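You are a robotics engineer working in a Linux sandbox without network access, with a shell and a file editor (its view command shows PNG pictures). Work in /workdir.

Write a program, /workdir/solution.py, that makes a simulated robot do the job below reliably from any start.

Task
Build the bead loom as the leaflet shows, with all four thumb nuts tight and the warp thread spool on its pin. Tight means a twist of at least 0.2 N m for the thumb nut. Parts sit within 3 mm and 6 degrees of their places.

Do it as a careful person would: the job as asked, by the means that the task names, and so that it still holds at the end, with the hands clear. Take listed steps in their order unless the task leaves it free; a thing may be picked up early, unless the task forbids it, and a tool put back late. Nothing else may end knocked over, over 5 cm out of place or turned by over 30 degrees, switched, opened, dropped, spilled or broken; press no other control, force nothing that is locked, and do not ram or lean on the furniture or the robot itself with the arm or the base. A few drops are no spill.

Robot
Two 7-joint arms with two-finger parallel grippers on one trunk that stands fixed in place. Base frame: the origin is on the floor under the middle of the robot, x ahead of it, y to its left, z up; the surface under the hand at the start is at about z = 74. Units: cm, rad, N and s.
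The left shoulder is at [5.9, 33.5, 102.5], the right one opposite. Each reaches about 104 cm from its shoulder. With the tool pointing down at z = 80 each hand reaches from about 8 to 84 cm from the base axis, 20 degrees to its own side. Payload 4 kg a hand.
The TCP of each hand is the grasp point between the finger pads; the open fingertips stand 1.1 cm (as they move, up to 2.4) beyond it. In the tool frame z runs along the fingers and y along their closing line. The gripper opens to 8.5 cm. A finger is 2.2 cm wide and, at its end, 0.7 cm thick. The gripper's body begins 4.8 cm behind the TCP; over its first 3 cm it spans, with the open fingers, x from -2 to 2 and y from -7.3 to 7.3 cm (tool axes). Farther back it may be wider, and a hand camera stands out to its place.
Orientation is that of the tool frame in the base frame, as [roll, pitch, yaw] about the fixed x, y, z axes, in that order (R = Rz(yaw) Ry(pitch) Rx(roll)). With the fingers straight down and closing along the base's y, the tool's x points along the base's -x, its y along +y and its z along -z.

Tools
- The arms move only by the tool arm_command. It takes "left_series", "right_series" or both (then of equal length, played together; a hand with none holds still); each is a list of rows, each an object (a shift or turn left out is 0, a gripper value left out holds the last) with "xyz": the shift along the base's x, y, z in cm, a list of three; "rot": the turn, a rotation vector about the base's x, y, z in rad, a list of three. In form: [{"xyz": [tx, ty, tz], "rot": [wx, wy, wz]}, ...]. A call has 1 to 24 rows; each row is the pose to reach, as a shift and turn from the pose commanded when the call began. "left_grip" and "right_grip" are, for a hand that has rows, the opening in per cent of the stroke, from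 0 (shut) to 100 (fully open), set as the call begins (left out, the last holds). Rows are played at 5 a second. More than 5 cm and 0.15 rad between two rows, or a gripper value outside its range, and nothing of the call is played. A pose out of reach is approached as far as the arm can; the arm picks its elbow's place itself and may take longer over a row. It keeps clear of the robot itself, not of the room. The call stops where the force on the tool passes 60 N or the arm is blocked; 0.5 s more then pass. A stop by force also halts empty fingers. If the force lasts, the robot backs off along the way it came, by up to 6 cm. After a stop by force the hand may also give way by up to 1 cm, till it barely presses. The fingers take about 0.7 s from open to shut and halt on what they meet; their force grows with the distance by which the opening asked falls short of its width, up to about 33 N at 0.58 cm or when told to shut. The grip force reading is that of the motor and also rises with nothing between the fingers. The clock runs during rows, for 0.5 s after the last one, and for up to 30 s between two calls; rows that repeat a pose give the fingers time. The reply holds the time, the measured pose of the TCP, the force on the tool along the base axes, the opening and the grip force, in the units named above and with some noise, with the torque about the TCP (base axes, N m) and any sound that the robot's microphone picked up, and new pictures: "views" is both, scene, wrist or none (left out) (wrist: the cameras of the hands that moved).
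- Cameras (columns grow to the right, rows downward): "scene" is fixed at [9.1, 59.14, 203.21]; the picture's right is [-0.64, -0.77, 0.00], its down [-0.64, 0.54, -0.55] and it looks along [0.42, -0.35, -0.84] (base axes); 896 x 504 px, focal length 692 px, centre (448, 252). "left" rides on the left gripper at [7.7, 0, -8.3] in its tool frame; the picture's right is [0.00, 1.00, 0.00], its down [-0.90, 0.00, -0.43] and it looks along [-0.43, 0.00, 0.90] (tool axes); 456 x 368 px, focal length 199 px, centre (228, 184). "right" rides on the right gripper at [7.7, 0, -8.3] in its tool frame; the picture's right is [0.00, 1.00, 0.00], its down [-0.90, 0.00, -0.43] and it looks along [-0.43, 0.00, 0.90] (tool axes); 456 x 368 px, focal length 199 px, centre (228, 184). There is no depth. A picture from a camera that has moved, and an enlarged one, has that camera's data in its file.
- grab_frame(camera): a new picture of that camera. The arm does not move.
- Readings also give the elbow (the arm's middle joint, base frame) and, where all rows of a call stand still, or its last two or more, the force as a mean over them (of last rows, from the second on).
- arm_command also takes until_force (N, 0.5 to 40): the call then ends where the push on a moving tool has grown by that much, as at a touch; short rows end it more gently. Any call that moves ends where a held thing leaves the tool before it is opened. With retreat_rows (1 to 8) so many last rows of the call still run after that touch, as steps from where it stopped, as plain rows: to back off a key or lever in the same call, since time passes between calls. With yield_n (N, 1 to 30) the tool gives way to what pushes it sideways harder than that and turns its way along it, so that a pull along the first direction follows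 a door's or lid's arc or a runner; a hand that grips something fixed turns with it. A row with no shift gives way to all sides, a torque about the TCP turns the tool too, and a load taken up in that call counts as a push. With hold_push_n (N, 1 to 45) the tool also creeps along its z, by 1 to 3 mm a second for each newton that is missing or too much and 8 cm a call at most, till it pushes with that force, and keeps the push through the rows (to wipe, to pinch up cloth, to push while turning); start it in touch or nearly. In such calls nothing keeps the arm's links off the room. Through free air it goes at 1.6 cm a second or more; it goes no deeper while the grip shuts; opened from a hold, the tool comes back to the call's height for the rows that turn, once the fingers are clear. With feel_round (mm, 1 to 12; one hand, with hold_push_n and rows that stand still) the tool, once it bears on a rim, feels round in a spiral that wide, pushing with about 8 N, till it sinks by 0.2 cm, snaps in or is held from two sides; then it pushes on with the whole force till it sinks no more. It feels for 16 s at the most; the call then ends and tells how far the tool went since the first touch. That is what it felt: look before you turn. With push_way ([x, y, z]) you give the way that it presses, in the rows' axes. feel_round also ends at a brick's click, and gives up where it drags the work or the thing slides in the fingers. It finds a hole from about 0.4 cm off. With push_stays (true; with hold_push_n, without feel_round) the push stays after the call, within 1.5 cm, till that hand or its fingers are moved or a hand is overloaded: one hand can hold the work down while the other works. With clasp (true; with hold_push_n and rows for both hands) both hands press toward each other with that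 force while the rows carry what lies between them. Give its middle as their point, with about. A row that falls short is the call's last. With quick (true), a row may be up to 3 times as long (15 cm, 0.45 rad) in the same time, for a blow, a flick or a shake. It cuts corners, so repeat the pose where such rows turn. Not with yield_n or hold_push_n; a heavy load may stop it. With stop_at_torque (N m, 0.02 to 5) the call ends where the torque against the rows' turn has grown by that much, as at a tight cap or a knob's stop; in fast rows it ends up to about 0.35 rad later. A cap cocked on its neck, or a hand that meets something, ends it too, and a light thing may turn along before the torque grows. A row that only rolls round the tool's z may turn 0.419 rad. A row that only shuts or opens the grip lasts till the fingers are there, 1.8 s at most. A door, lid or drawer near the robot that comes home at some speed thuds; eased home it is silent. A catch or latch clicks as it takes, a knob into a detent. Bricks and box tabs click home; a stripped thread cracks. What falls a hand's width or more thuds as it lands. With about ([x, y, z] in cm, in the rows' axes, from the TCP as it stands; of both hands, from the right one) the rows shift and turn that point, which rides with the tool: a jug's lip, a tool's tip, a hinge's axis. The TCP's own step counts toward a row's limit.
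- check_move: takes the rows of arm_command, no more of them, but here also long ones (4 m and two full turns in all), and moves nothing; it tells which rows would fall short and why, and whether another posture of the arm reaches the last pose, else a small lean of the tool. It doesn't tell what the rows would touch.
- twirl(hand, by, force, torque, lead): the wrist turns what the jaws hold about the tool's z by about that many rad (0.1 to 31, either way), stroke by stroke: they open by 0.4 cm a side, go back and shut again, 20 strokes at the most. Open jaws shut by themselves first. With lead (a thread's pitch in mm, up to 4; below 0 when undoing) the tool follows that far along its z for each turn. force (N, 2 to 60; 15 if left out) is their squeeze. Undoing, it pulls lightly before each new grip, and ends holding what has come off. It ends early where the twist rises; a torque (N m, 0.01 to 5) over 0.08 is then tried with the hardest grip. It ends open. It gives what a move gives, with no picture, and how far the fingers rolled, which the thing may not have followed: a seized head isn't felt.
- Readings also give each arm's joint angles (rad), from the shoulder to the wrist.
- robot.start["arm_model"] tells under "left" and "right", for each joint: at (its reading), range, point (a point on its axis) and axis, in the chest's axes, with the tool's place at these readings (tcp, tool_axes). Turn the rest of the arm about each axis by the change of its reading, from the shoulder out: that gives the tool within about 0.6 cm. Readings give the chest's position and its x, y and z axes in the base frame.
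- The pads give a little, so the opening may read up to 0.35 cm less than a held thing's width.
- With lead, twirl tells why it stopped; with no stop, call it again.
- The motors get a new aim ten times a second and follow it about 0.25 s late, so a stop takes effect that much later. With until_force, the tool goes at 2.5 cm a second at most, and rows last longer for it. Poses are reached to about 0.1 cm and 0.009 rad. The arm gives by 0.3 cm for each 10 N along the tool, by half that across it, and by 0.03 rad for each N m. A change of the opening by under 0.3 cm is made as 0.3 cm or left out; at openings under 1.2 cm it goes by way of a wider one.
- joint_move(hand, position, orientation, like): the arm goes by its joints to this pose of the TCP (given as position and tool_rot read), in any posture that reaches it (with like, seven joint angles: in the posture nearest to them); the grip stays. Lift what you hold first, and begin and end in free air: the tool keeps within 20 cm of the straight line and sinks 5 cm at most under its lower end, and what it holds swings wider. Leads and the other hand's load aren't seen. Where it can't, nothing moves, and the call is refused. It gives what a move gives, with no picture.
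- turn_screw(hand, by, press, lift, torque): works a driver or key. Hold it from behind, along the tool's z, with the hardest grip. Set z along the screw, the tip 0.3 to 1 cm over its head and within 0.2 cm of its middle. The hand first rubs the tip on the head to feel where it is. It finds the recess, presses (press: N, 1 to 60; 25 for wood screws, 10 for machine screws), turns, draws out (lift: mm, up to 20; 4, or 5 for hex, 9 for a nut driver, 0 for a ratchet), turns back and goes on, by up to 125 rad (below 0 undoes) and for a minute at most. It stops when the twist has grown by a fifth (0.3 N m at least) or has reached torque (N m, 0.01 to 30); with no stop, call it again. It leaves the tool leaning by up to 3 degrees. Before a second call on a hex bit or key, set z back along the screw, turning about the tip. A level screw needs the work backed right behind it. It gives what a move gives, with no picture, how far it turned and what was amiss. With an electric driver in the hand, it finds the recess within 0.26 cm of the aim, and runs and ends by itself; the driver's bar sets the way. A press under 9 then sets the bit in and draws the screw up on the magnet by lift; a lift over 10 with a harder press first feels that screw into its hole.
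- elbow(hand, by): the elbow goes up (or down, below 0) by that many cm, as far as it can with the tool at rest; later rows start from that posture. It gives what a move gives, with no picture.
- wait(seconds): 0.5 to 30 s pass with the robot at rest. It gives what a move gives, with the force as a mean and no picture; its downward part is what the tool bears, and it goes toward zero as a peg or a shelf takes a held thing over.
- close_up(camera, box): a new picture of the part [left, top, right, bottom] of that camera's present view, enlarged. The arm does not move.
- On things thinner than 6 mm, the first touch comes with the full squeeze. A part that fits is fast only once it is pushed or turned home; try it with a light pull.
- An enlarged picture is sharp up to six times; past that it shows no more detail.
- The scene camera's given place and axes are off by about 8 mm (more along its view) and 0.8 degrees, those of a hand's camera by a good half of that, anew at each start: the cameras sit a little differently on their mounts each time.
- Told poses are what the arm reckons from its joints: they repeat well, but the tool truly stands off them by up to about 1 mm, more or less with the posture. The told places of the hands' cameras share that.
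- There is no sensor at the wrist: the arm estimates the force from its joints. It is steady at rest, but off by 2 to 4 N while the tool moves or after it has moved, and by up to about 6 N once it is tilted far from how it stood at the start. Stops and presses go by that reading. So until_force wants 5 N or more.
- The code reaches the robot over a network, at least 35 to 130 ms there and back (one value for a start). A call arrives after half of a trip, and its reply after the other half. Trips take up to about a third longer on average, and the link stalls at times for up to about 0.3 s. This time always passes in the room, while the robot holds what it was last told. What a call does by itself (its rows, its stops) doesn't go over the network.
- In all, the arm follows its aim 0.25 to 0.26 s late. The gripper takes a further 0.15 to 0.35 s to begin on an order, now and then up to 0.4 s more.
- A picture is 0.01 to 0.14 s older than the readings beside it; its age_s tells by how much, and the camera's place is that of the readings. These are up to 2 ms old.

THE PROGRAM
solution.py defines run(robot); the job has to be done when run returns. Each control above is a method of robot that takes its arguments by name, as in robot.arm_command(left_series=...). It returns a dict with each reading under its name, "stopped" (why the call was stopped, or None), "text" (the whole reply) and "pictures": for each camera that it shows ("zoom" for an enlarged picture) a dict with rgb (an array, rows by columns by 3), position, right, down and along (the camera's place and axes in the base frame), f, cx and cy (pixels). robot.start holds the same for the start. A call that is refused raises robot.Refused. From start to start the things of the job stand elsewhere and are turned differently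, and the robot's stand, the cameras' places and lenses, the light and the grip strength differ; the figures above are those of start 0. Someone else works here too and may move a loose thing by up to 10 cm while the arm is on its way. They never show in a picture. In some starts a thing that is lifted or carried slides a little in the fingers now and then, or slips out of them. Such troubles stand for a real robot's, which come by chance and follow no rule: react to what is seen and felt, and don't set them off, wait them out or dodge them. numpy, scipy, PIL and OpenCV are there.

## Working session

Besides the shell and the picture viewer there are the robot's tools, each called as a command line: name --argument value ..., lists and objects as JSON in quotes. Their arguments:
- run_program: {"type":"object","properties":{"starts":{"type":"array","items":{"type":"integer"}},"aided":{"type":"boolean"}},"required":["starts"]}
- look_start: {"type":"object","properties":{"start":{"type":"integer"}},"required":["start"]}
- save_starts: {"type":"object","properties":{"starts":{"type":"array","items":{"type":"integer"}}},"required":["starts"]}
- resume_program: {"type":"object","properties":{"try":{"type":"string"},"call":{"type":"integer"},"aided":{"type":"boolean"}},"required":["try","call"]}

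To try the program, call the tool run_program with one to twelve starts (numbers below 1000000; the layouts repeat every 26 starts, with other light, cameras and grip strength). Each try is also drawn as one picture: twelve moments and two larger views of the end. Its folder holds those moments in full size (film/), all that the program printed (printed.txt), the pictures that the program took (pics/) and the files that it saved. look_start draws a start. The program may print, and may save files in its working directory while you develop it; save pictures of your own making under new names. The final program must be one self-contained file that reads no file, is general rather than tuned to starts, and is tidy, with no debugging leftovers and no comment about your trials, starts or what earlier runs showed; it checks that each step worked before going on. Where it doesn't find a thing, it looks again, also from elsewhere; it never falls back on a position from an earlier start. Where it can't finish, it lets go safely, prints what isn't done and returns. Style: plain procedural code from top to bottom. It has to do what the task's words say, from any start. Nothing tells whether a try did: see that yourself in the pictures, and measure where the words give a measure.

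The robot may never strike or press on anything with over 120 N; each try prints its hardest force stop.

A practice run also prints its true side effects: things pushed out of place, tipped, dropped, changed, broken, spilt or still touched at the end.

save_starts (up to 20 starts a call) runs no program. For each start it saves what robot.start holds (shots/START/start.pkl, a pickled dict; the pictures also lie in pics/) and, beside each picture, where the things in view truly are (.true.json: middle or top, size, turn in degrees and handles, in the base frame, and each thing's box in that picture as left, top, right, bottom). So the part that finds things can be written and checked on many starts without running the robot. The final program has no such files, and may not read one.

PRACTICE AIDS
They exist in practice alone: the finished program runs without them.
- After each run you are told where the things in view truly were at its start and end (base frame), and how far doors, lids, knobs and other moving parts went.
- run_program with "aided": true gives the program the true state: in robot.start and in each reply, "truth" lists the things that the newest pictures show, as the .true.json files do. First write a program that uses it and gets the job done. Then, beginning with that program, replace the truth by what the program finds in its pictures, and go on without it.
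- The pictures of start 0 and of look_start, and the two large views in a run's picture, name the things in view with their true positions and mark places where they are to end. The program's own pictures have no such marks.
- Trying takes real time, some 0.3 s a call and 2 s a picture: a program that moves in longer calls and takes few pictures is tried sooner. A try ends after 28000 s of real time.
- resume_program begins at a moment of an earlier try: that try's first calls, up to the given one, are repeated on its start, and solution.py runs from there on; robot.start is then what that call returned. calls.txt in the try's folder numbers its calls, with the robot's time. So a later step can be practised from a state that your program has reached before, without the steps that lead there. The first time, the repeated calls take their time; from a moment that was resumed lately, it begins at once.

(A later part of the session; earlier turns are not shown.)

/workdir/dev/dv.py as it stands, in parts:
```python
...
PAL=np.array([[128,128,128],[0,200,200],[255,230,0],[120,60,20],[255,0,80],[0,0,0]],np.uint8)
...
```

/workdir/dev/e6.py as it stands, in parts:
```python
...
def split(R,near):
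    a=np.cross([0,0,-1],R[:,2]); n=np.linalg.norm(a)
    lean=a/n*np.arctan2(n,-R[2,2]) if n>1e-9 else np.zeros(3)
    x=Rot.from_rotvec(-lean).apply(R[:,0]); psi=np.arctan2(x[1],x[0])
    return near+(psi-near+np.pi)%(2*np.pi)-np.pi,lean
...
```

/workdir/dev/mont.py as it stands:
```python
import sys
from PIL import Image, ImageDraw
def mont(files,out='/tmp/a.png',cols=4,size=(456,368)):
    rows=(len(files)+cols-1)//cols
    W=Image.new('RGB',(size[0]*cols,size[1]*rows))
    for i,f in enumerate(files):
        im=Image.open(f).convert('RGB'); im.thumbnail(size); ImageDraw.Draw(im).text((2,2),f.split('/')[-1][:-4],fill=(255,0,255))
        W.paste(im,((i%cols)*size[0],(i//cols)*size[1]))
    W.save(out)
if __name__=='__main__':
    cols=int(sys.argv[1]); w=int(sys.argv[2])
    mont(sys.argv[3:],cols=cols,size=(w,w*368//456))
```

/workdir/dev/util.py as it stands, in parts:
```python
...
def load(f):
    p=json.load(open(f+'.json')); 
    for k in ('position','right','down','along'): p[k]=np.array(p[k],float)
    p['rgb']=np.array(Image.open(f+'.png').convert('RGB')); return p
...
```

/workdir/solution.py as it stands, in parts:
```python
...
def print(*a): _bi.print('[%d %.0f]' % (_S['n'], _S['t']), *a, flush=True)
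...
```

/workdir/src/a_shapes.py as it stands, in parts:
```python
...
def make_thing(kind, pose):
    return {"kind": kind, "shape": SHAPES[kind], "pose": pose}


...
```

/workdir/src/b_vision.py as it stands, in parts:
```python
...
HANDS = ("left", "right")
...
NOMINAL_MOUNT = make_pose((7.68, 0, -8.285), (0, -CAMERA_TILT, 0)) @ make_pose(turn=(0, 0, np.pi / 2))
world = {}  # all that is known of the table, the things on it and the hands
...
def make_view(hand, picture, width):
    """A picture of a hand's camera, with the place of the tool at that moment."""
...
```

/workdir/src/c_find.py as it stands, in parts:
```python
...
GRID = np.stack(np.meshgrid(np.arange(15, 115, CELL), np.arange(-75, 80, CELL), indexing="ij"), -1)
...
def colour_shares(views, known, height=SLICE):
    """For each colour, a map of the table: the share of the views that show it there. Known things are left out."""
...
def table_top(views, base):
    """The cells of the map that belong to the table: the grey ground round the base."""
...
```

```bash
cd /workdir; head -40 runs/010_start19/printed.txt | cut -c1-220; tail -30 runs/010_start19/printed.txt | cut -c1-260
```

```text
[26 59] leaflet 0.84
[26 59]    found side [60.49  45.658 75.973] 0.91
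[26 59]    found side [60.462 34.574 76.008] 0.88
[26 59]    found rail [58.336 22.876 74.619] 0.99
[26 59]    found rail [57.509 28.757 74.607] 0.98
[26 59]    found roller [ 49.896 -31.146  75.273] 0.97
[26 59]    found roller [ 71.667 -13.306  75.28 ] 0.96
[26 59]    found bridge [ 62.968 -32.69   75.682] 0.94
[26 59]    found bridge [ 45.693 -41.166  75.679] 0.90
[26 59]    found spool [40.403 -8.246 76.511] 0.61
[26 59]    found nut [ 40.396 -16.068  74.806] 0.87
[26 59]    found nut [ 74.597 -23.779  74.8  ] 0.84
[26 59]    found nut [45.093  9.345 74.806] 0.84
[26 59]    found nut [45.826 -0.18  74.811] 0.83
[35 106] mount left [-0.005 -0.179  0.044] [-0.006 -0.003  0.009]
[45 129] mount right [ 0.349  0.36  -0.509] [-0.002 -0.002 -0.004]
[45 129] fit side left cost 0.00 [60.485 34.72  76.015] -> [61.73   2.338] 3.4000000000000004 2.6
[50 142]    seen side 0.98 [60.478 34.569 76.017] [-0.007 -0.151  0.002]
[55 151]    grip left side 1.6 [ 0.034 -0.029  0.055] [-0.    -0.    -0.002]
[56 153]    stopped left [60.477 34.57  88.34 ] stopped in row 6 (left hand): the held thing left the tool; the commanded pose is now the measured one
[56 153] Trying again: the side has slipped out of the fingers.
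[56 153] fit side left cost 0.00 [60.503 45.893 75.971] -> [61.73   2.338] 3.4000000000000004 2.6
[59 157]    seen side 0.97 [60.503 45.622 75.976] [-0.001 -0.272  0.005]
[64 166]    grip left side 1.6 [-0.045 -0.     0.024] [ 0.002 -0.001  0.002]
[67 172]    held 0.87 [ 0.068 -0.102] -0.005 [0.075 0.065 0.01 ] w 1.6
[69 174]    held 0.86 [ 0.054 -0.115] -0.002 [0.079 0.069 0.01 ] w 1.6
[69 174]    loom False score 0.97 [-0.113  0.109] -0.0004 [0.017 0.02 ]
[71 176]    held 0.93 [ 0.09  -0.084] -0.005 [0.077 0.068 0.01 ] w 1.6
[71 176]    loom False score 0.96 [ 0.003 -0.01 ] -0.0003 [0.017 0.015]
[73 178]    miss [-0.012  0.078] [-0.     0.002  0.002]
[75 184]    pushed 6 left 0.31 of 6.00 [0.031 0.005]
[76 186]    pushed 10 left 0.31 of 6.00 [ 0.063 -0.013]
[77 187]    pushed 14 left 0.30 of 6.00 [ 0.083 -0.021]
[79 190]    held 0.93 [ 0.077 -0.092] -0.002 [0.076 0.067 0.01 ] w 1.6
[79 190]    loom False score 0.96 [-0.002  0.005] -0.0001 [0.017 0.014]
[81 192]    miss [-0.077  0.03 ] [0.    0.002 0.004]
[83 198]    pushed 6 left 0.29 of 6.00 [ 0.009 -0.031]
[84 199]    pushed 10 left 0.29 of 6.00 [ 0.03  -0.039]
[85 200]    short left [61.657  2.247 79.123] [ 0.058 -0.044 -0.778] [0.004 0.004 0.002] [0.26, 1.096, -0.625, 1.007, 0.59, 1.197, 0.677]
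[86 201]    short left [61.657  2.247 79.123] [ 0.058 -0.044 -0.778] [0.004 0.004 0.002] [0.26, 1.096, -0.623, 1.007, 0.59, 1.196, 0.677]
[215 428] fit side left cost 0.00 [62.963 61.931 76.007] -> [61.464  2.324] 3.4000000000000004 2.6
[218 432]    seen side 0.61 [62.941 61.947 76.01 ] [-0.021  0.016  0.003]
[223 441]    grip left side 0.0 [0.009 0.009 0.018] [ 0.005  0.002 -0.001]
[224 442] Trying again: the fingers didn't close on the side.
[225 444] fit side left cost 0.00 [62.941 61.947 76.01 ] -> [61.464  2.324] 3.4000000000000004 2.6
[228 448]    seen side 0.64 [62.995 61.914 76.012] [ 0.054 -0.033  0.002]
[233 457]    grip left side 0.0 [ 0.016  0.007 -0.04 ] [-0.004 -0.    -0.002]
[234 458] Trying again: the fingers didn't close on the side.
[235 460] fit side left cost 0.00 [62.995 61.914 76.012] -> [61.464  2.324] 3.4000000000000004 2.6
[238 463]    seen side 0.63 [62.993 61.941 76.014] [-0.003  0.028  0.002]
[243 472]    grip left side 0.0 [ 0.008 -0.005 -0.018] [0.001 0.002 0.003]
[244 474] Trying again: the fingers didn't close on the side.
[245 475] fit side left cost 0.00 [62.993 61.941 76.014] -> [61.464  2.324] 3.4000000000000004 2.6
[248 478]    seen side 0.65 [63.291 61.933 76.017] [ 0.299 -0.008  0.003]
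[253 488]    grip left side 0.0 [0.05  0.007 0.005] [ 0.002 -0.001 -0.004]
[254 489] Trying again: the fingers didn't close on the side.
[255 491] fit side left cost 0.00 [63.291 61.933 76.017] -> [61.464  2.324] 3.4000000000000004 2.6
[258 494]    seen side 0.62 [63.276 61.921 76.02 ] [-0.015 -0.012  0.003]
[263 503]    grip left side 0.0 [ 0.025 -0.014  0.028] [-0.004 -0.003  0.003]
[264 504] Trying again: the fingers didn't close on the side.
[265 506] fit side left cost 0.00 [63.276 61.921 76.02 ] -> [61.464  2.324] 3.4000000000000004 2.6
[268 509]    seen side 0.63 [63.199 61.917 76.023] [-0.077 -0.004  0.003]
[273 518]    grip left side 0.0 [-0.008 -0.028 -0.069] [0.001 0.001 0.002]
[274 519] Trying again: the fingers didn't close on the side.
[275 521] fit side left cost 0.00 [63.199 61.917 76.023] -> [61.464  2.324] 3.4000000000000004 2.6
[278 524]    seen side 0.65 [63.248 61.899 76.026] [ 0.049 -0.017  0.003]
[283 533]    grip left side 0.0 [ 0.034  0.035 -0.056] [ 0.001 -0.001 -0.002]
[284 535] Trying again: the fingers didn't close on the side.
[285 536] The loom isn't finished: a side couldn't be fitted.
[286 538] cpu 61
```

```bash
cd /workdir; cat > dev/x0.py <<'E'
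import numpy as np
np.set_printoptions(precision=3, suppress=True, linewidth=200)
from scipy.spatial.transform import Rotation as Rot
H='left'
def show(tag,r):
    T=[(t['name'],t['centre'],t['yaw'],t.get('tilt')) for t in (r.get('truth') or []) if t['name']=='loom base' or (t['name']=='thumb nut' and t['centre'][2]>75.5)]
    print(tag,'t',r['time'],r[H+'_position'],'F',r[H+'_ft_force'],'M',r[H+'_wrist_torque'],'w',r[H+'_width'],'q7',r[H+'_joint angles'][6],r['stopped'],T,[l for l in r['text'].split('\n') if 'heard' in l or 'felt' in l or 'since' in l],flush=True)
    return r
def cmd(robot,tag,rows,**kw):
    return show(tag,robot.arm_command(**{H+'_series':rows},**kw))
def line(d,n): return [{'xyz':list(np.array(d,float)*k/n)} for k in range(1,n+1)]
def roll(a,step=0.4):
    n=int(np.ceil(abs(a)/step)); return [{'rot':[0,0,-a*k/n]} for k in range(1,n+1)]
STILL=[{'xyz':[0,0,0]}]*4
E
cat dev/x0.py > solution.py; cat >> solution.py <<'E'
def run(robot):
    show('start',robot.start)
    cmd(robot,'still',STILL,views='wrist')
    cmd(robot,'up',line((0,0,.6),3)+[{'xyz':[0,0,.6]}]*3,views='wrist')
    cmd(robot,'back',roll(-2.7),views='wrist')
    cmd(robot,'still',STILL)
    cmd(robot,'down',line((0,0,-1),8),until_force=5,views='wrist')
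    cmd(robot,'still',STILL,hold_push_n=5)
    for i in range(6): cmd(robot,'roll',roll(.9,.3),hold_push_n=5,views='wrist' if i in(2,5) else 'none')
    cmd(robot,'still',STILL)
    for i in range(6): cmd(robot,'up',[{'xyz':[0,0,.12]}]*4,views='wrist')
E
```

```text
(no output)
```

resume_program --try "010_start3" --call 296 --aided true

```text
start 3: the program ran to its end; ended at 571 s after 19 calls; force stops 0; side effects: lm nut2 is still touched; picture: runs/011_start3/film.png
truly, at the start (base frame, cm): loom base middle [56.2, 2.5, 77.9], turned -92.0 degrees; loom side middle [65.3, 37.9, 76.0], turned 5.0 degrees; loom top rail middle [54.6, 32.7, 74.6], turned -179.0 degrees; warp roller middle [74.7, -31.7, 75.3], turned -142.0 degrees; spring bridge middle [40.9, -24.3, 75.7], turned 151.0 degrees; loom side middle [51.0, 46.9, 76.0], turned -165.0 degrees; loom top rail middle [51.1, 26.9, 74.6], turned 2.0 degrees; warp roller middle [57.8, -37.4, 75.3], turned -175.0 degrees; spring bridge middle [42.2, -13.1, 75.7], turned 114.0 degrees; warp thread spool middle [63.3, -25.0, 76.6], turned -179.0 degrees; thumb nut middle [69.6, 9.3, 74.8], turned 27.0 degrees; thumb nut middle [66.8, 2.1, 74.8], turned -51.0 degrees; thumb nut middle [45.8, 12.7, 74.8], turned 103.0 degrees; thumb nut middle [48.6, -19.9, 74.8], turned -148.0 degrees
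truly, at the end (base frame, cm): loom base middle [56.3, 2.3, 78.0], turned -92.0 degrees; loom side middle [60.9, 4.8, 78.0], turned -93.0 degrees; loom top rail middle [51.9, 5.1, 80.4], turned 87.0 degrees; warp roller middle [57.0, 17.4, 79.5], turned -92.0 degrees; spring bridge middle [55.9, -4.3, 80.4], turned 88.0 degrees; loom side middle [51.9, 5.1, 77.8], turned 87.0 degrees; loom top rail middle [60.8, 4.8, 80.6], turned -93.0 degrees; warp roller middle [55.7, -7.5, 79.4], turned -92.0 degrees; spring bridge middle [56.8, 14.1, 80.4], turned 88.0 degrees; warp thread spool middle [63.3, -25.0, 76.6], turned -179.0 degrees; thumb nut middle [69.6, 9.3, 74.8], turned 27.0 degrees; thumb nut middle [66.8, 2.1, 74.8], turned -51.0 degrees; thumb nut middle [61.0, 9.4, 82.5], turned -48.0 degrees; thumb nut middle [48.6, -19.9, 74.8], turned -148.0 degrees; loom leaflet middle [84.8, 8.5, 87.3], turned -91.0 degrees
[56.3, 2.3, 77.9], -92.0, 0), ('thumb nut', [61.0, 9.4, 82.4], -97.0, 0)] []
roll t 551.2 [61.03, 9.46, 84.3] F [1.3, 1.1, 4.0] M [-0.09, 0.06, -0.01] w 2.56 q7 -1.388 None [('loom base', [56.3, 2.3, 77.9], -92.0, 0), ('thumb nut', [61.0, 9.4, 82.4], -149.0, 0)] []
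roll t 553.2 [61.04, 9.43, 84.28] F [0.6, 0.9, 5.3] M [0.12, 0.12, 0.0] w 2.56 q7 -0.583 None [('loom base', [56.3, 2.3, 77.9], -92.0, 0), ('thumb nut', [61.0, 9.4, 82.4], 159.0, 0)] []
roll t 555.2 [61.04, 9.39, 84.26] F [-0.7, -0.3, 4.9] M [0.1, 0.12, -0.01] w 2.56 q7 0.206 None [('loom base', [56.3, 2.3, 77.9], -92.0, 0), ('thumb nut', [61.0, 9.4, 82.3], 108.0, 0)] []
roll t 557.1 [61.01, 9.38, 84.24] F [-0.6, 1.6, 2.5] M [-0.11, 0.02, 0.14] w 2.56 q7 0.974 None [('loom base', [56.3, 2.3, 77.9], -92.0, 0), ('thumb nut', [61.0, 9.4, 82.3], 56.0, 0)] []
roll t 559.1 [60.97, 9.39, 84.21] F [-0.3, 1.3, 5.3] M [0.09, 0.34, 0.03] w 2.56 q7 1.745 None [('loom base', [56.3, 2.3, 77.9], -92.0, 0), ('thumb nut', [61.0, 9.4, 82.3], 5.0, 0)] []
roll t 561.2 [60.96, 9.41, 84.19] F [-0.3, 1.3, 2.5] M [0.04, 0.25, 0.17] w 2.56 q7 2.513 None [('loom base', [56.3, 2.3, 77.9], -92.0, 0), ('thumb nut', [61.0, 9.4, 82.3], -47.0, 0)] []
still t 562.7 [60.96, 9.41, 84.19] F [-0.5, 1.1, 2.8] M [0.05, 0.24, 0.14] w 2.56 q7 2.515 None [('loom base', [56.3, 2.3, 77.9], -92.0, 0), ('thumb nut', [61.0, 9.4, 82.3], -47.0, 0)] []
up t 564.1 [60.96, 9.41, 84.19] F [0.2, 0.5, 2.3] M [0.02, 0.22, 0.13] w 2.56 q7 2.515 None [('loom base', [56.3, 2.3, 77.9], -92.0, 0), ('thumb nut', [61.0, 9.4, 82.3], -47.0, 0)] []
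up t 565.5 [60.96, 9.41, 84.19] F [0.8, 0.0, -0.1] M [0.04, 0.2, 0.13] w 2.56 q7 2.515 None [('loom base', [56.3, 2.3, 77.9], -92.0, 0), ('thumb nut', [61.0, 9.4, 82.3], -47.0, 0)] []
up t 567.0 [60.96, 9.41, 84.19] F [1.0, -0.3, -2.8] M [0.04, 0.23, 0.15] w 2.56 q7 2.513 None [('loom base', [56.3, 2.3, 77.9], -92.0, 0), ('thumb nut', [61.0, 9.4, 82.3], -47.0, 0)] []
up t 568.4 [60.96, 9.41, 84.19] F [1.0, -0.4, -5.7] M [0.01, 0.23, 0.17] w 2.56 q7 2.513 None [('loom base', [56.3, 2.3, 77.9], -92.0, 0), ('thumb nut', [61.0, 9.4, 82.3], -47.0, 0)] []
up t 569.9 [60.93, 9.41, 84.23] F [-0.3, -0.4, -7.8] M [0.05, 0.16, 0.16] w 2.56 q7 2.513 None [('loom base', [56.2, 2.3, 77.9], -92.0, 0), ('thumb nut', [60.9, 9.4, 82.3], -47.0, 0)] []
up t 571.3 [61.0, 9.38, 84.45] F [-0.8, -1.9, -8.6] M [0.09, 0.05, 0.01] w 2.56 q7 2.515 None [('loom base', [56.3, 2.3, 78.0], -92.0, 1), ('thumb nut', [61.0, 9.4, 82.5], -48.0, 1)] []
```

```bash
cd /workdir; head -9 runs/011_start3/printed.txt | cut -c1-260
```

```text
start t 537.8 [60.99, 9.47, 84.5] F [0.4, 0.2, 0.2] M [-0.07, 0.07, 0.0] w 2.56 q7 -0.403 stopped in row 4 (left hand): the force on the tool changed by as much as was asked; the commanded pose now lies on the row's line, as far along as the tool got [('loom b
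still t 539.2 [60.99, 9.38, 84.49] F [1.4, 1.2, -0.7] M [-0.03, 0.23, -0.01] w 2.56 q7 -0.403 None [('loom base', [56.2, 2.4, 77.9], -92.0, 0), ('thumb nut', [60.9, 9.5, 82.6], 109.0, 1)] []
up t 541.1 [61.02, 9.39, 85.1] F [-0.1, 0.1, -2.1] M [0.01, -0.04, -0.01] w 2.56 q7 -0.4 None [('loom base', [56.2, 2.4, 77.9], -92.0, 0), ('thumb nut', [60.9, 9.5, 83.2], 109.0, 1)] []
back t 543.8 [60.93, 9.33, 85.05] F [0.0, 0.2, -0.5] M [0.02, 0.1, 0.1] w 2.56 q7 -2.211 None [('loom base', [56.2, 2.4, 77.9], -92.0, 0), ('thumb nut', [60.9, 9.3, 83.1], -96.0, 1)] []
still t 545.2 [60.95, 9.34, 85.07] F [0.1, 0.3, -0.5] M [0.03, 0.1, 0.11] w 2.56 q7 -2.21 None [('loom base', [56.2, 2.4, 77.9], -92.0, 0), ('thumb nut', [61.0, 9.3, 83.1], -97.0, 0)] []
down t 547.8 [60.99, 9.46, 84.33] F [0.3, 0.4, 0.5] M [0.11, 0.15, 0.11] w 2.56 q7 -2.203 stopped in row 8 (left hand): the force on the tool changed by as much as was asked; the commanded pose now lies on the row's line, as far along as the tool got [('loom b
still t 549.2 [61.0, 9.46, 84.33] F [-2.4, 2.1, 5.4] M [0.1, 0.22, 0.13] w 2.56 q7 -2.204 None [('loom base', [56.3, 2.3, 77.9], -92.0, 0), ('thumb nut', [61.0, 9.4, 82.4], -97.0, 0)] []
roll t 551.2 [61.03, 9.46, 84.3] F [1.3, 1.1, 4.0] M [-0.09, 0.06, -0.01] w 2.56 q7 -1.388 None [('loom base', [56.3, 2.3, 77.9], -92.0, 0), ('thumb nut', [61.0, 9.4, 82.4], -149.0, 0)] []
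roll t 553.2 [61.04, 9.43, 84.28] F [0.6, 0.9, 5.3] M [0.12, 0.12, 0.0] w 2.56 q7 -0.583 None [('loom base', [56.3, 2.3, 77.9], -92.0, 0), ('thumb nut', [61.0, 9.4, 82.4], 159.0, 0)] []
```

```bash
cd /workdir; cat dev/x0.py > solution.py; cat >> solution.py <<'E'
def run(robot):
    show('start',robot.start); print(robot.start['text'])
    cmd(robot,'back',roll(-2.0),views='wrist')
    cmd(robot,'still',STILL)
    cmd(robot,'shut',STILL[:1],left_grip=0,views='wrist')
    r=cmd(robot,'still',STILL); print(r['left_gripper_force'])
    for i in range(10): cmd(robot,'roll',[{'rot':[0,0,-0.03]}]*4,views='wrist')
    for i in range(4): cmd(robot,'roll',roll(.2,.05)+[{'rot':[0,0,-0.2]}]*3,views='wrist')
    cmd(robot,'open',STILL[:1],left_grip=45,views='wrist')
    cmd(robot,'still',STILL)
    cmd(robot,'shut',STILL[:1],left_grip=0,views='wrist')
    for i in range(12): cmd(robot,'unroll',[{'rot':[0,0,0.03]}]*4,views='wrist')
    for i in range(5): cmd(robot,'unroll',[{'rot':[0,0,0.1]}]*4,views='wrist')
E
```

```text
(no output)
```

resume_program --try "010_start3" --call 327 --aided true

```text
start 3: the program ran to its end; ended at 849 s after 38 calls; force stops 0; side effects: lm nut0 is still touched; picture: runs/012_start3/film.png
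truly, at the start (base frame, cm): loom base middle [56.2, 2.5, 77.9], turned -92.0 degrees; loom side middle [65.3, 37.9, 76.0], turned 5.0 degrees; loom top rail middle [54.6, 32.7, 74.6], turned -179.0 degrees; warp roller middle [74.7, -31.7, 75.3], turned -142.0 degrees; spring bridge middle [40.9, -24.3, 75.7], turned 151.0 degrees; loom side middle [51.0, 46.9, 76.0], turned -165.0 degrees; loom top rail middle [51.1, 26.9, 74.6], turned 2.0 degrees; warp roller middle [57.8, -37.4, 75.3], turned -175.0 degrees; spring bridge middle [42.2, -13.1, 75.7], turned 114.0 degrees; warp thread spool middle [63.3, -25.0, 76.6], turned -179.0 degrees; thumb nut middle [69.6, 9.3, 74.8], turned 27.0 degrees; thumb nut middle [66.8, 2.1, 74.8], turned -51.0 degrees; thumb nut middle [45.8, 12.7, 74.8], turned 103.0 degrees; thumb nut middle [48.6, -19.9, 74.8], turned -148.0 degrees
truly, at the end (base frame, cm): loom base middle [56.4, 2.4, 77.9], turned -91.0 degrees; loom side middle [60.9, 5.0, 77.8], turned -92.0 degrees; loom top rail middle [52.0, 5.3, 80.4], turned 89.0 degrees; warp roller middle [56.9, 17.6, 79.3], turned -92.0 degrees; spring bridge middle [56.2, -4.0, 80.3], turned 88.0 degrees; loom side middle [52.0, 5.3, 77.8], turned 88.0 degrees; loom top rail middle [60.9, 5.0, 80.4], turned -92.0 degrees; warp roller middle [56.0, -7.3, 79.3], turned -92.0 degrees; spring bridge middle [56.8, 14.4, 80.3], turned 88.0 degrees; warp thread spool middle [63.3, -25.0, 76.6], turned -179.0 degrees; thumb nut middle [60.8, 0.5, 81.8], turned 52.0 degrees; thumb nut middle [66.8, 2.1, 74.8], turned -51.0 degrees; thumb nut middle [64.4, 13.3, 75.3], turned 89.0 degrees; thumb nut middle [48.6, -19.9, 74.8], turned -148.0 degrees; loom leaflet middle [84.8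, 8.5, 87.3], turned -91.0 degrees
 [60.8, 0.5, 81.8], 21.0, 0)] []
unroll t 831.8 [60.86, 0.48, 83.66] F [0.4, 0.5, 0.0] M [0.01, 0.13, -0.09] w 2.6 q7 -0.148 None [('loom base', [56.4, 2.4, 77.9], -91.0, 0), ('thumb nut', [60.8, 0.5, 81.8], 21.0, 0)] []
unroll t 833.2 [60.87, 0.47, 83.65] F [-0.1, 0.1, -0.6] M [0.0, -0.07, -0.08] w 2.56 q7 -0.18 None [('loom base', [56.4, 2.4, 77.9], -91.0, 0), ('thumb nut', [60.8, 0.5, 81.8], 22.0, 0)] []
unroll t 834.7 [60.87, 0.48, 83.65] F [0.0, 0.7, 0.1] M [-0.14, 0.03, -0.15] w 2.56 q7 -0.209 None [('loom base', [56.4, 2.4, 77.9], -91.0, 0), ('thumb nut', [60.8, 0.5, 81.8], 22.0, 0)] []
unroll t 836.1 [60.87, 0.48, 83.65] F [-0.1, 0.2, 0.3] M [0.09, 0.12, -0.18] w 2.56 q7 -0.232 None [('loom base', [56.4, 2.4, 77.9], -91.0, 0), ('thumb nut', [60.8, 0.5, 81.8], 22.0, 0)] []
unroll t 837.6 [60.86, 0.47, 83.65] F [0.2, 0.5, -0.7] M [-0.27, 0.08, -0.04] w 2.56 q7 -0.269 None [('loom base', [56.4, 2.4, 77.9], -91.0, 0), ('thumb nut', [60.8, 0.5, 81.8], 22.0, 0)] []
unroll t 839.0 [60.87, 0.48, 83.65] F [1.8, -0.1, -0.5] M [-0.01, 0.29, -0.08] w 2.56 q7 -0.291 None [('loom base', [56.4, 2.4, 77.9], -91.0, 0), ('thumb nut', [60.8, 0.5, 81.8], 23.0, 0)] []
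unroll t 840.5 [60.86, 0.47, 83.65] F [0.7, 0.0, 0.4] M [-0.1, 0.17, -0.05] w 2.52 q7 -0.325 None [('loom base', [56.4, 2.4, 77.9], -91.0, 0), ('thumb nut', [60.8, 0.5, 81.8], 23.0, 0)] []
unroll t 841.9 [60.87, 0.48, 83.65] F [0.8, 0.3, 0.3] M [-0.12, 0.19, 0.06] w 2.56 q7 -0.351 None [('loom base', [56.4, 2.4, 77.9], -91.0, 0), ('thumb nut', [60.8, 0.5, 81.8], 23.0, 0)] []
unroll t 843.3 [60.86, 0.47, 83.65] F [0.1, 0.5, 0.7] M [0.06, 0.37, -0.18] w 2.56 q7 -0.442 None [('loom base', [56.4, 2.4, 77.9], -91.0, 0), ('thumb nut', [60.8, 0.5, 81.8], 29.0, 0)] []
unroll t 844.8 [60.86, 0.47, 83.65] F [-0.6, 0.5, 1.6] M [-0.12, 0.12, 0.01] w 2.56 q7 -0.534 None [('loom base', [56.4, 2.4, 77.9], -91.0, 0), ('thumb nut', [60.8, 0.5, 81.8], 34.0, 0)] []
unroll t 846.2 [60.86, 0.48, 83.65] F [1.0, -0.4, -0.2] M [-0.02, 0.18, -0.16] w 2.56 q7 -0.634 None [('loom base', [56.4, 2.4, 77.9], -91.0, 0), ('thumb nut', [60.8, 0.5, 81.8], 40.0, 0)] []
unroll t 847.7 [60.86, 0.48, 83.65] F [0.6, 0.5, 0.4] M [-0.04, 0.28, 0.04] w 2.56 q7 -0.728 None [('loom base', [56.4, 2.4, 77.9], -91.0, 0), ('thumb nut', [60.8, 0.5, 81.8], 46.0, 0)] []
unroll t 849.1 [60.87, 0.48, 83.65] F [0.4, -0.1, -0.1] M [0.1, 0.21, 0.0] w 2.56 q7 -0.824 None [('loom base', [56.4, 2.4, 77.9], -91.0, 0), ('thumb nut', [60.8, 0.5, 81.8], 52.0, 0)] []
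```

```bash
cd /workdir; cat runs/012_start3/printed.txt | cut -c1-230 | sed "s/'loom base'/B/; s/'thumb nut'/N/"
```

```text
start t 790.0 [60.83, 0.48, 83.68] F [-0.2, -0.4, 0.6] M [0.07, -0.01, 0.07] w 3.84 q7 0.408 the twist at the wrist rose to the torque asked for [(B, [56.4, 2.4, 77.9], -91.0, 0), (N, [60.8, 0.5, 81.8], 23.0, 0
time: 790.0
left_position: [60.83, 0.48, 83.68]
left_tool_rot: [-3.128, 0.0, -1.014]
left_ft_force: [-0.2, -0.4, 0.6]
left_mean force: [-0.15, -0.32, 0.56]
left_wrist_torque: [0.07, -0.01, 0.07]
left_width: 3.84
left_gripper_force: 0.0
left_joint angles: [0.487, 0.967, -0.127, 0.997, 0.126, 1.178, 0.408]
left_elbow: [36.82, 17.32, 126.41]
right_position: [50.0, -44.0, 102.0]
right_tool_rot: [3.138, -0.101, 0.0]
right_ft_force: [1.4, 0.9, 0.6]
right_mean force: [1.44, 0.86, 0.57]
right_wrist_torque: [-0.06, 0.39, -0.08]
right_width: 8.53
right_gripper_force: 0.1
right_joint angles: [-0.513, 0.323, -0.339, 1.581, 0.098, 1.155, 0.161]
right_elbow: [17.18, -39.91, 142.49]
chest position: [0.0, 0.01, 102.47]
chest axes: [[1.0, 0.0, 0.0], [0.0, 1.0, 0.0], [0.0, 0.0, 1.0]]
fingers rolled: 6.51
strokes: 5
stopped: the twist at the wrist rose to the torque asked for
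back t 792.2 [60.8, 0.43, 83.64] F [1.8, -0.4, -1.2] M [0.15, 0.28, 0.02] w 3.84 q7 -1.058 None [(B, [56.4, 2.4, 77.9], -91.0, 0), (N, [60.8, 0.5, 81.8], 23.0, 0)] []
still t 793.6 [60.85, 0.46, 83.67] F [1.8, -0.2, -0.8] M [0.13, 0.33, 0.03] w 3.84 q7 -1.056 None [(B, [56.4, 2.4, 77.9], -91.0, 0), (N, [60.8, 0.5, 81.8], 23.0, 0)] []
shut t 794.9 [60.86, 0.46, 83.68] F [1.8, -0.7, -0.2] M [0.18, 0.46, -0.1] w 2.56 q7 -1.054 None [(B, [56.4, 2.4, 77.9], -91.0, 0), (N, [60.8, 0.5, 81.8], 23.0, 0)] []
still t 796.3 [60.85, 0.46, 83.68] F [2.7, -0.3, -0.9] M [0.1, 0.42, -0.07] w 2.56 q7 -1.054 None [(B, [56.4, 2.4, 77.9], -91.0, 0), (N, [60.8, 0.5, 81.8], 23.0, 0)] []
32.8
roll t 797.7 [60.86, 0.47, 83.68] F [2.4, -0.3, -0.8] M [0.17, 0.4, 0.05] w 2.56 q7 -1.03 None [(B, [56.4, 2.4, 77.9], -91.0, 0), (N, [60.8, 0.5, 81.8], 23.0, 0)] []
roll t 799.2 [60.85, 0.45, 83.67] F [2.1, 0.2, -0.6] M [-0.1, 0.22, 0.09] w 2.56 q7 -1.0 None [(B, [56.4, 2.4, 77.9], -91.0, 0), (N, [60.8, 0.5, 81.8], 23.0, 0)] []
roll t 800.6 [60.86, 0.47, 83.67] F [0.8, 0.6, 0.6] M [-0.06, 0.05, 0.07] w 2.56 q7 -0.969 None [(B, [56.4, 2.4, 77.9], -91.0, 0), (N, [60.8, 0.5, 81.8], 22.0, 0)] []
roll t 802.1 [60.86, 0.47, 83.66] F [1.8, -0.2, 1.0] M [-0.04, 0.21, 0.06] w 2.56 q7 -0.948 None [(B, [56.4, 2.4, 77.9], -91.0, 0), (N, [60.8, 0.5, 81.8], 22.0, 0)] []
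roll t 803.7 [60.87, 0.48, 83.65] F [-0.2, -1.0, 0.8] M [0.01, 0.16, 0.09] w 2.56 q7 -0.916 None [(B, [56.4, 2.4, 77.9], -91.0, 0), (N, [60.8, 0.5, 81.8], 22.0, 0)] []
roll t 805.2 [60.88, 0.49, 83.64] F [0.3, 0.6, 0.3] M [-0.12, 0.18, 0.1] w 2.6 q7 -0.885 None [(B, [56.4, 2.4, 77.9], -91.0, 0), (N, [60.8, 0.5, 81.8], 22.0, 0)] []
roll t 806.6 [60.87, 0.49, 83.64] F [4.3, 1.2, -0.5] M [-0.14, 0.11, 0.08] w 2.6 q7 -0.859 None [(B, [56.4, 2.4, 77.9], -91.0, 0), (N, [60.8, 0.5, 81.8], 22.0, 0)] []
roll t 808.1 [60.85, 0.46, 83.64] F [0.0, 0.3, 0.8] M [-0.04, 0.08, 0.17] w 2.6 q7 -0.827 None [(B, [56.4, 2.4, 77.9], -91.0, 0), (N, [60.8, 0.5, 81.8], 21.0, 0)] []
roll t 809.5 [60.85, 0.47, 83.63] F [0.5, 0.3, -0.4] M [-0.11, -0.04, 0.19] w 2.6 q7 -0.805 None [(B, [56.4, 2.4, 77.9], -91.0, 0), (N, [60.8, 0.5, 81.8], 21.0, 0)] []
roll t 810.9 [60.85, 0.47, 83.63] F [-0.6, 0.2, -0.5] M [-0.08, -0.12, 0.25] w 2.56 q7 -0.77 None [(B, [56.4, 2.4, 77.9], -91.0, 0), (N, [60.8, 0.5, 81.8], 21.0, 0)] []
roll t 813.0 [60.87, 0.48, 83.64] F [3.6, -0.4, 0.0] M [0.21, 0.31, 0.28] w 2.56 q7 -0.593 None [(B, [56.4, 2.4, 77.9], -91.0, 0), (N, [60.8, 0.5, 81.8], 21.0, 0)] []
roll t 815.0 [60.81, 0.46, 83.63] F [-0.8, -1.7, -0.8] M [0.12, 0.34, 0.04] w 2.56 q7 -0.391 None [(B, [56.4, 2.4, 77.9], -91.0, 0), (N, [60.8, 0.5, 81.8], 21.0, 0)] []
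roll t 817.8 [60.85, 0.47, 83.63] F [-0.6, 0.6, -0.4] M [-0.14, -0.05, 0.22] w 2.56 q7 -0.211 None [(B, [56.4, 2.4, 77.9], -91.0, 0), (N, [60.8, 0.5, 81.8], 20.0, 0)] []
roll t 819.9 [60.84, 0.48, 83.64] F [0.5, -1.1, -0.7] M [0.09, 0.21, 0.11] w 2.56 q7 -0.01 None [(B, [56.4, 2.4, 77.9], -91.0, 0), (N, [60.8, 0.5, 81.8], 20.0, 0)] []
open t 821.9 [60.85, 0.47, 83.68] F [1.8, -0.6, -0.5] M [0.22, 0.23, -0.1] w 3.84 q7 -0.012 None [(B, [56.4, 2.4, 77.9], -91.0, 0), (N, [60.8, 0.5, 81.8], 20.0, 0)] []
still t 823.3 [60.85, 0.47, 83.7] F [1.7, -0.5, -0.5] M [0.21, 0.2, -0.11] w 3.84 q7 -0.012 None [(B, [56.4, 2.4, 77.9], -91.0, 0), (N, [60.8, 0.5, 81.8], 20.0, 0)] []
shut t 824.5 [60.86, 0.48, 83.7] F [1.5, -0.3, -0.3] M [0.12, 0.18, -0.05] w 2.56 q7 -0.01 None [(B, [56.4, 2.4, 77.9], -91.0, 0), (N, [60.8, 0.5, 81.8], 20.0, 0)] []
unroll t 826.0 [60.85, 0.48, 83.7] F [0.9, 0.1, -0.6] M [0.17, 0.24, -0.19] w 2.6 q7 -0.031 None [(B, [56.4, 2.4, 77.9], -91.0, 0), (N, [60.8, 0.5, 81.8], 20.0, 0)] []
unroll t 827.4 [60.85, 0.48, 83.69] F [1.2, -0.5, -0.4] M [0.13, 0.2, -0.22] w 2.6 q7 -0.061 None [(B, [56.4, 2.4, 77.9], -91.0, 0), (N, [60.8, 0.5, 81.8], 21.0, 0)] []
unroll t 828.9 [60.86, 0.48, 83.67] F [0.4, -0.4, 0.0] M [0.07, -0.02, -0.3] w 2.6 q7 -0.094 None [(B, [56.4, 2.4, 77.9], -91.0, 0), (N, [60.8, 0.5, 81.8], 21.0, 0)] []
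unroll t 830.3 [60.86, 0.48, 83.67] F [-1.3, -0.4, 0.4] M [0.12, -0.08, -0.07] w 2.6 q7 -0.117 None [(B, [56.4, 2.4, 77.9], -91.0, 0), (N, [60.8, 0.5, 81.8], 21.0, 0)] []
unroll t 831.8 [60.86, 0.48, 83.66] F [0.4, 0.5, 0.0] M [0.01, 0.13, -0.09] w 2.6 q7 -0.148 None [(B, [56.4, 2.4, 77.9], -91.0, 0), (N, [60.8, 0.5, 81.8], 21.0, 0)] []
unroll t 833.2 [60.87, 0.47, 83.65] F [-0.1, 0.1, -0.6] M [0.0, -0.07, -0.08] w 2.56 q7 -0.18 None [(B, [56.4, 2.4, 77.9], -91.0, 0), (N, [60.8, 0.5, 81.8], 22.0, 0)] []
unroll t 834.7 [60.87, 0.48, 83.65] F [0.0, 0.7, 0.1] M [-0.14, 0.03, -0.15] w 2.56 q7 -0.209 None [(B, [56.4, 2.4, 77.9], -91.0, 0), (N, [60.8, 0.5, 81.8], 22.0, 0)] []
unroll t 836.1 [60.87, 0.48, 83.65] F [-0.1, 0.2, 0.3] M [0.09, 0.12, -0.18] w 2.56 q7 -0.232 None [(B, [56.4, 2.4, 77.9], -91.0, 0), (N, [60.8, 0.5, 81.8], 22.0, 0)] []
unroll t 837.6 [60.86, 0.47, 83.65] F [0.2, 0.5, -0.7] M [-0.27, 0.08, -0.04] w 2.56 q7 -0.269 None [(B, [56.4, 2.4, 77.9], -91.0, 0), (N, [60.8, 0.5, 81.8], 22.0, 0)] []
unroll t 839.0 [60.87, 0.48, 83.65] F [1.8, -0.1, -0.5] M [-0.01, 0.29, -0.08] w 2.56 q7 -0.291 None [(B, [56.4, 2.4, 77.9], -91.0, 0), (N, [60.8, 0.5, 81.8], 23.0, 0)] []
unroll t 840.5 [60.86, 0.47, 83.65] F [0.7, 0.0, 0.4] M [-0.1, 0.17, -0.05] w 2.52 q7 -0.325 None [(B, [56.4, 2.4, 77.9], -91.0, 0), (N, [60.8, 0.5, 81.8], 23.0, 0)] []
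unroll t 841.9 [60.87, 0.48, 83.65] F [0.8, 0.3, 0.3] M [-0.12, 0.19, 0.06] w 2.56 q7 -0.351 None [(B, [56.4, 2.4, 77.9], -91.0, 0), (N, [60.8, 0.5, 81.8], 23.0, 0)] []
unroll t 843.3 [60.86, 0.47, 83.65] F [0.1, 0.5, 0.7] M [0.06, 0.37, -0.18] w 2.56 q7 -0.442 None [(B, [56.4, 2.4, 77.9], -91.0, 0), (N, [60.8, 0.5, 81.8], 29.0, 0)] []
unroll t 844.8 [60.86, 0.47, 83.65] F [-0.6, 0.5, 1.6] M [-0.12, 0.12, 0.01] w 2.56 q7 -0.534 None [(B, [56.4, 2.4, 77.9], -91.0, 0), (N, [60.8, 0.5, 81.8], 34.0, 0)] []
unroll t 846.2 [60.86, 0.48, 83.65] F [1.0, -0.4, -0.2] M [-0.02, 0.18, -0.16] w 2.56 q7 -0.634 None [(B, [56.4, 2.4, 77.9], -91.0, 0), (N, [60.8, 0.5, 81.8], 40.0, 0)] []
unroll t 847.7 [60.86, 0.48, 83.65] F [0.6, 0.5, 0.4] M [-0.04, 0.28, 0.04] w 2.56 q7 -0.728 None [(B, [56.4, 2.4, 77.9], -91.0, 0), (N, [60.8, 0.5, 81.8], 46.0, 0)] []
unroll t 849.1 [60.87, 0.48, 83.65] F [0.4, -0.1, -0.1] M [0.1, 0.21, 0.0] w 2.56 q7 -0.824 None [(B, [56.4, 2.4, 77.9], -91.0, 0), (N, [60.8, 0.5, 81.8], 52.0, 0)] []
```

```bash
cd /workdir; cat >> dev/dv.py <<'E'

def loadlooks(run):
    L,g=pickle.load(open('/workdir/runs/%s/looks.pkl'%run,'rb'))
    world['gains']=g; world['table']=74.0; world['top']=np.ones(GRID.shape[:2],bool)
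    world['mount']={h:NOMINAL_MOUNT.copy() for h in HANDS}
    for l in L: world['mount'][l['hand']]=l['mount']
    for l in L:
        v=l['view']=make_view(l['hand'],l['pic'],l['width'])
        if l['held']: v['carried']=[make_thing(l['held'][0],v['tool']@l['held'][1])]
        l['T']=[make_thing(k,p) for k,p in l['things']]
    return L
E
grep -n "found\|leaflet" runs/010_start9/printed.txt | head -30; cat > /tmp/q.py <<'E'
exec(open('dev/dv.py').read())
L=loadlooks('010_start9')
print([(l['n'],l['hand'][0]) for l in L][:60])
S=[l for l in L if l['view']['tool'][2,3]>103][:10]
show([l['view']['rgb'].astype(np.uint8) for l in S],4)
V=[l['view'] for l in S]; base=S[0]['T'][0]
top=table_top(V,base)
sh=colour_shares(V,[],0)
im=PAL[sh.argmax(0)]*(sh.sum(0)>.3)[...,None]; im[~top]=im[~top]//2
Image.fromarray(im[::-1,::-1].astype(np.uint8)).resize((1240,800),0).save('/tmp/b.png')
E
python3 /tmp/q.py
```

```text
1:[26 56] leaflet 0.85
2:[26 56]    found side [50.611 45.18  76.005] 0.92
3:[26 56]    found rail [52.722 27.252 74.628] 0.99
4:[26 56]    found rail [55.474 38.217 74.611] 0.99
5:[26 56]    found roller [ 65.003 -19.399  75.275] 0.96
6:[26 56]    found roller [ 70.667 -35.719  75.278] 0.95
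7:[26 56]    found bridge [ 45.024 -21.452  75.681] 0.93
8:[26 56]    found bridge [ 44.111 -39.161  75.677] 0.84
9:[26 56]    found spool [42.096 -7.668 76.494] 0.72
10:[26 56]    found nut [42.18  -2.211 74.796] 0.88
11:[26 56]    found nut [35.861  3.407 74.786] 0.87
12:[26 56]    found nut [43.4   16.09  74.803] 0.84
13:[26 56]    found nut [65.167 15.799 74.807] 0.83
34:[170 360]    found side [79.716 66.766 75.985] 0.48
[(29, 'l'), (31, 'l'), (33, 'l'), (35, 'l'), (39, 'r'), (41, 'r'), (43, 'r'), (45, 'r'), (50, 'l'), (58, 'l'), (60, 'l'), (62, 'l'), (70, 'l'), (72, 'l'), (75, 'l'), (77, 'l'), (79, 'l'), (81, 'l'), (83, 'l'), (86, 'l'), (89, 'r'), (91, 'r'), (93, 'r'), (95, 'r'), (98, 'r'), (101, 'l'), (103, 'l'), (105, 'l'), (107, 'l'), (110, 'l'), (113, 'r'), (115, 'r'), (117, 'r'), (119, 'r'), (122, 'r'), (125, 'l'), (127, 'l'), (129, 'l'), (131, 'l'), (134, 'l'), (137, 'r'), (139, 'r'), (141, 'r'), (143, 'r'), (146, 'r'), (149, 'l'), (151, 'l'), (153, 'l'), (155, 'l'), (158, 'l'), (161, 'r'), (163, 'r'), (165, 'r'), (167, 'r'), (170, 'r'), (174, 'l'), (176, 'l'), (179, 'l'), (181, 'l'), (183, 'l')]
```

View /tmp/a.png

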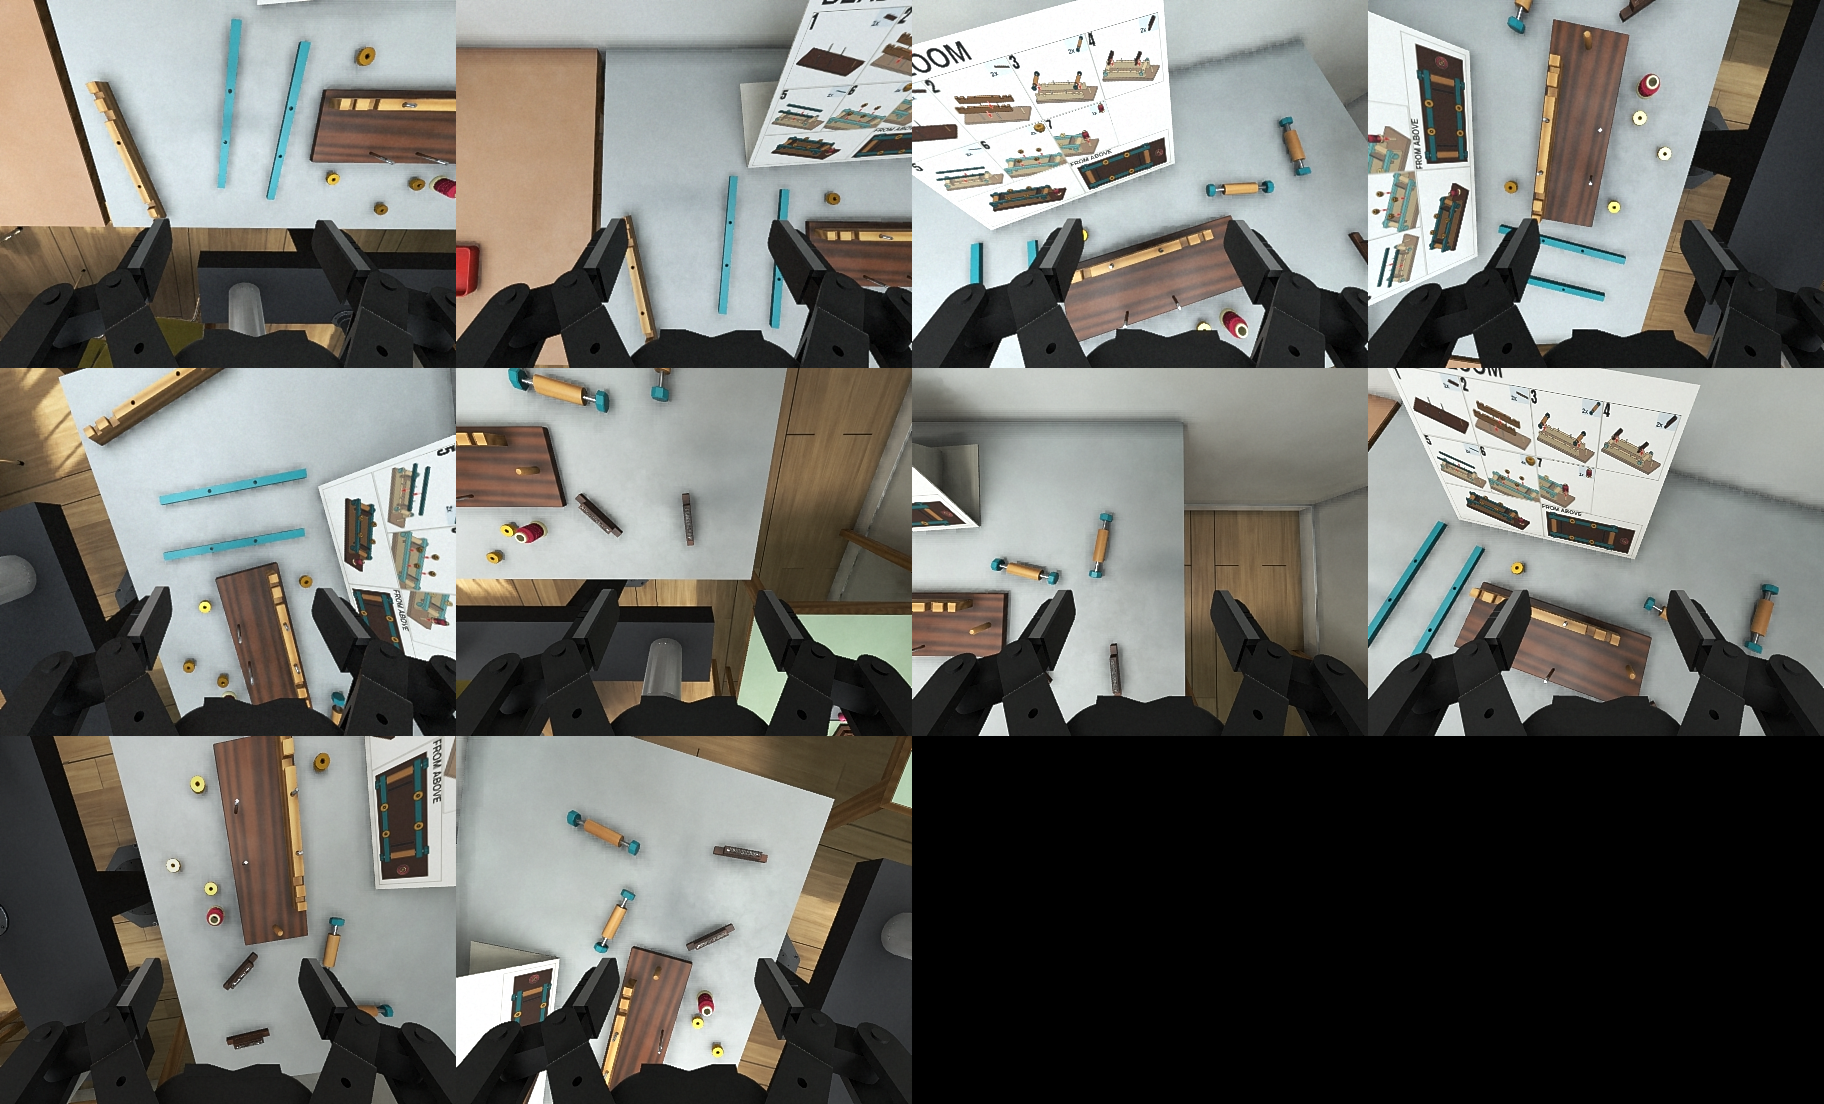

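View /tmp/b.png

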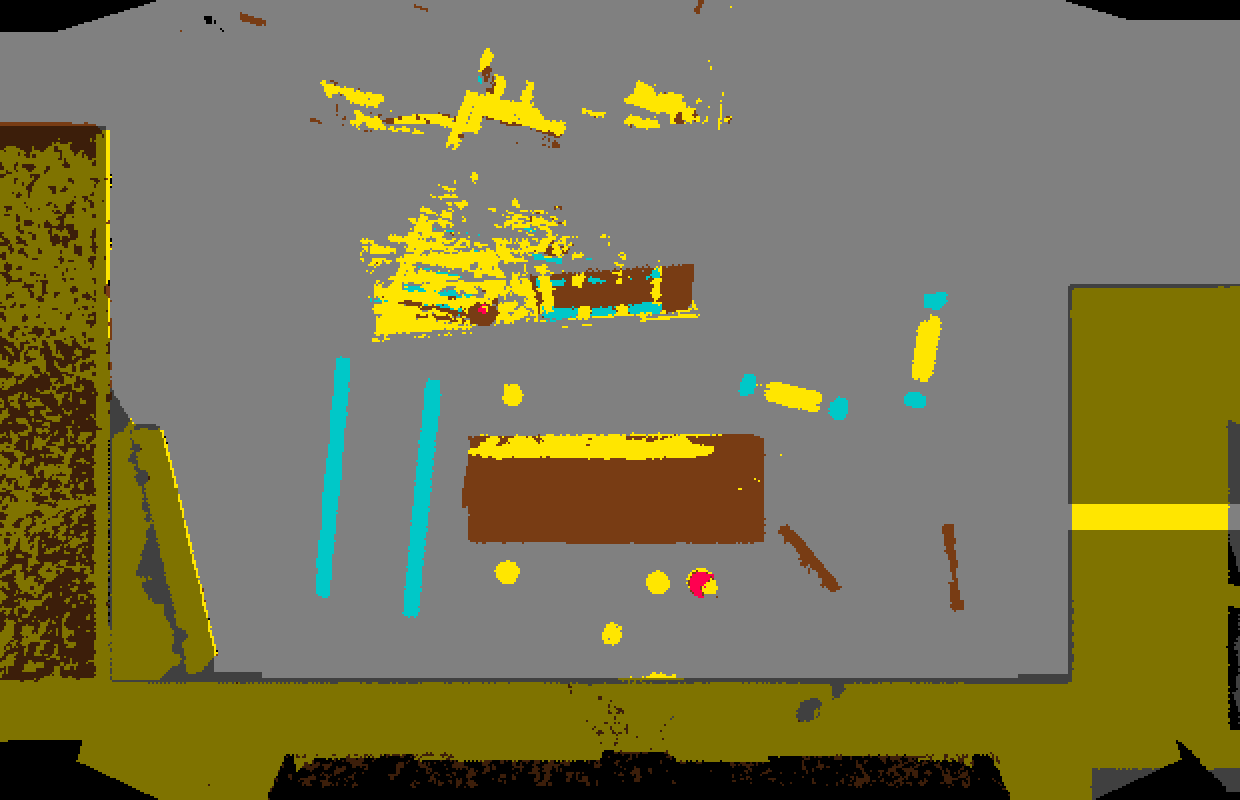

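```bash
cd /workdir; python3 dev/mont.py 5 400 $(for i in $(seq 0 24); do ls shots/$i/pics/*scene.png | head -1; done); ls shots/0 shots/0/pics
```

```text
shots/0:
pics
start.pkl

shots/0/pics:
000_left.json
000_left.png
000_left.true.json
000_right.json
000_right.png
000_right.true.json
000_scene.json
000_scene.png
000_scene.true.json
```

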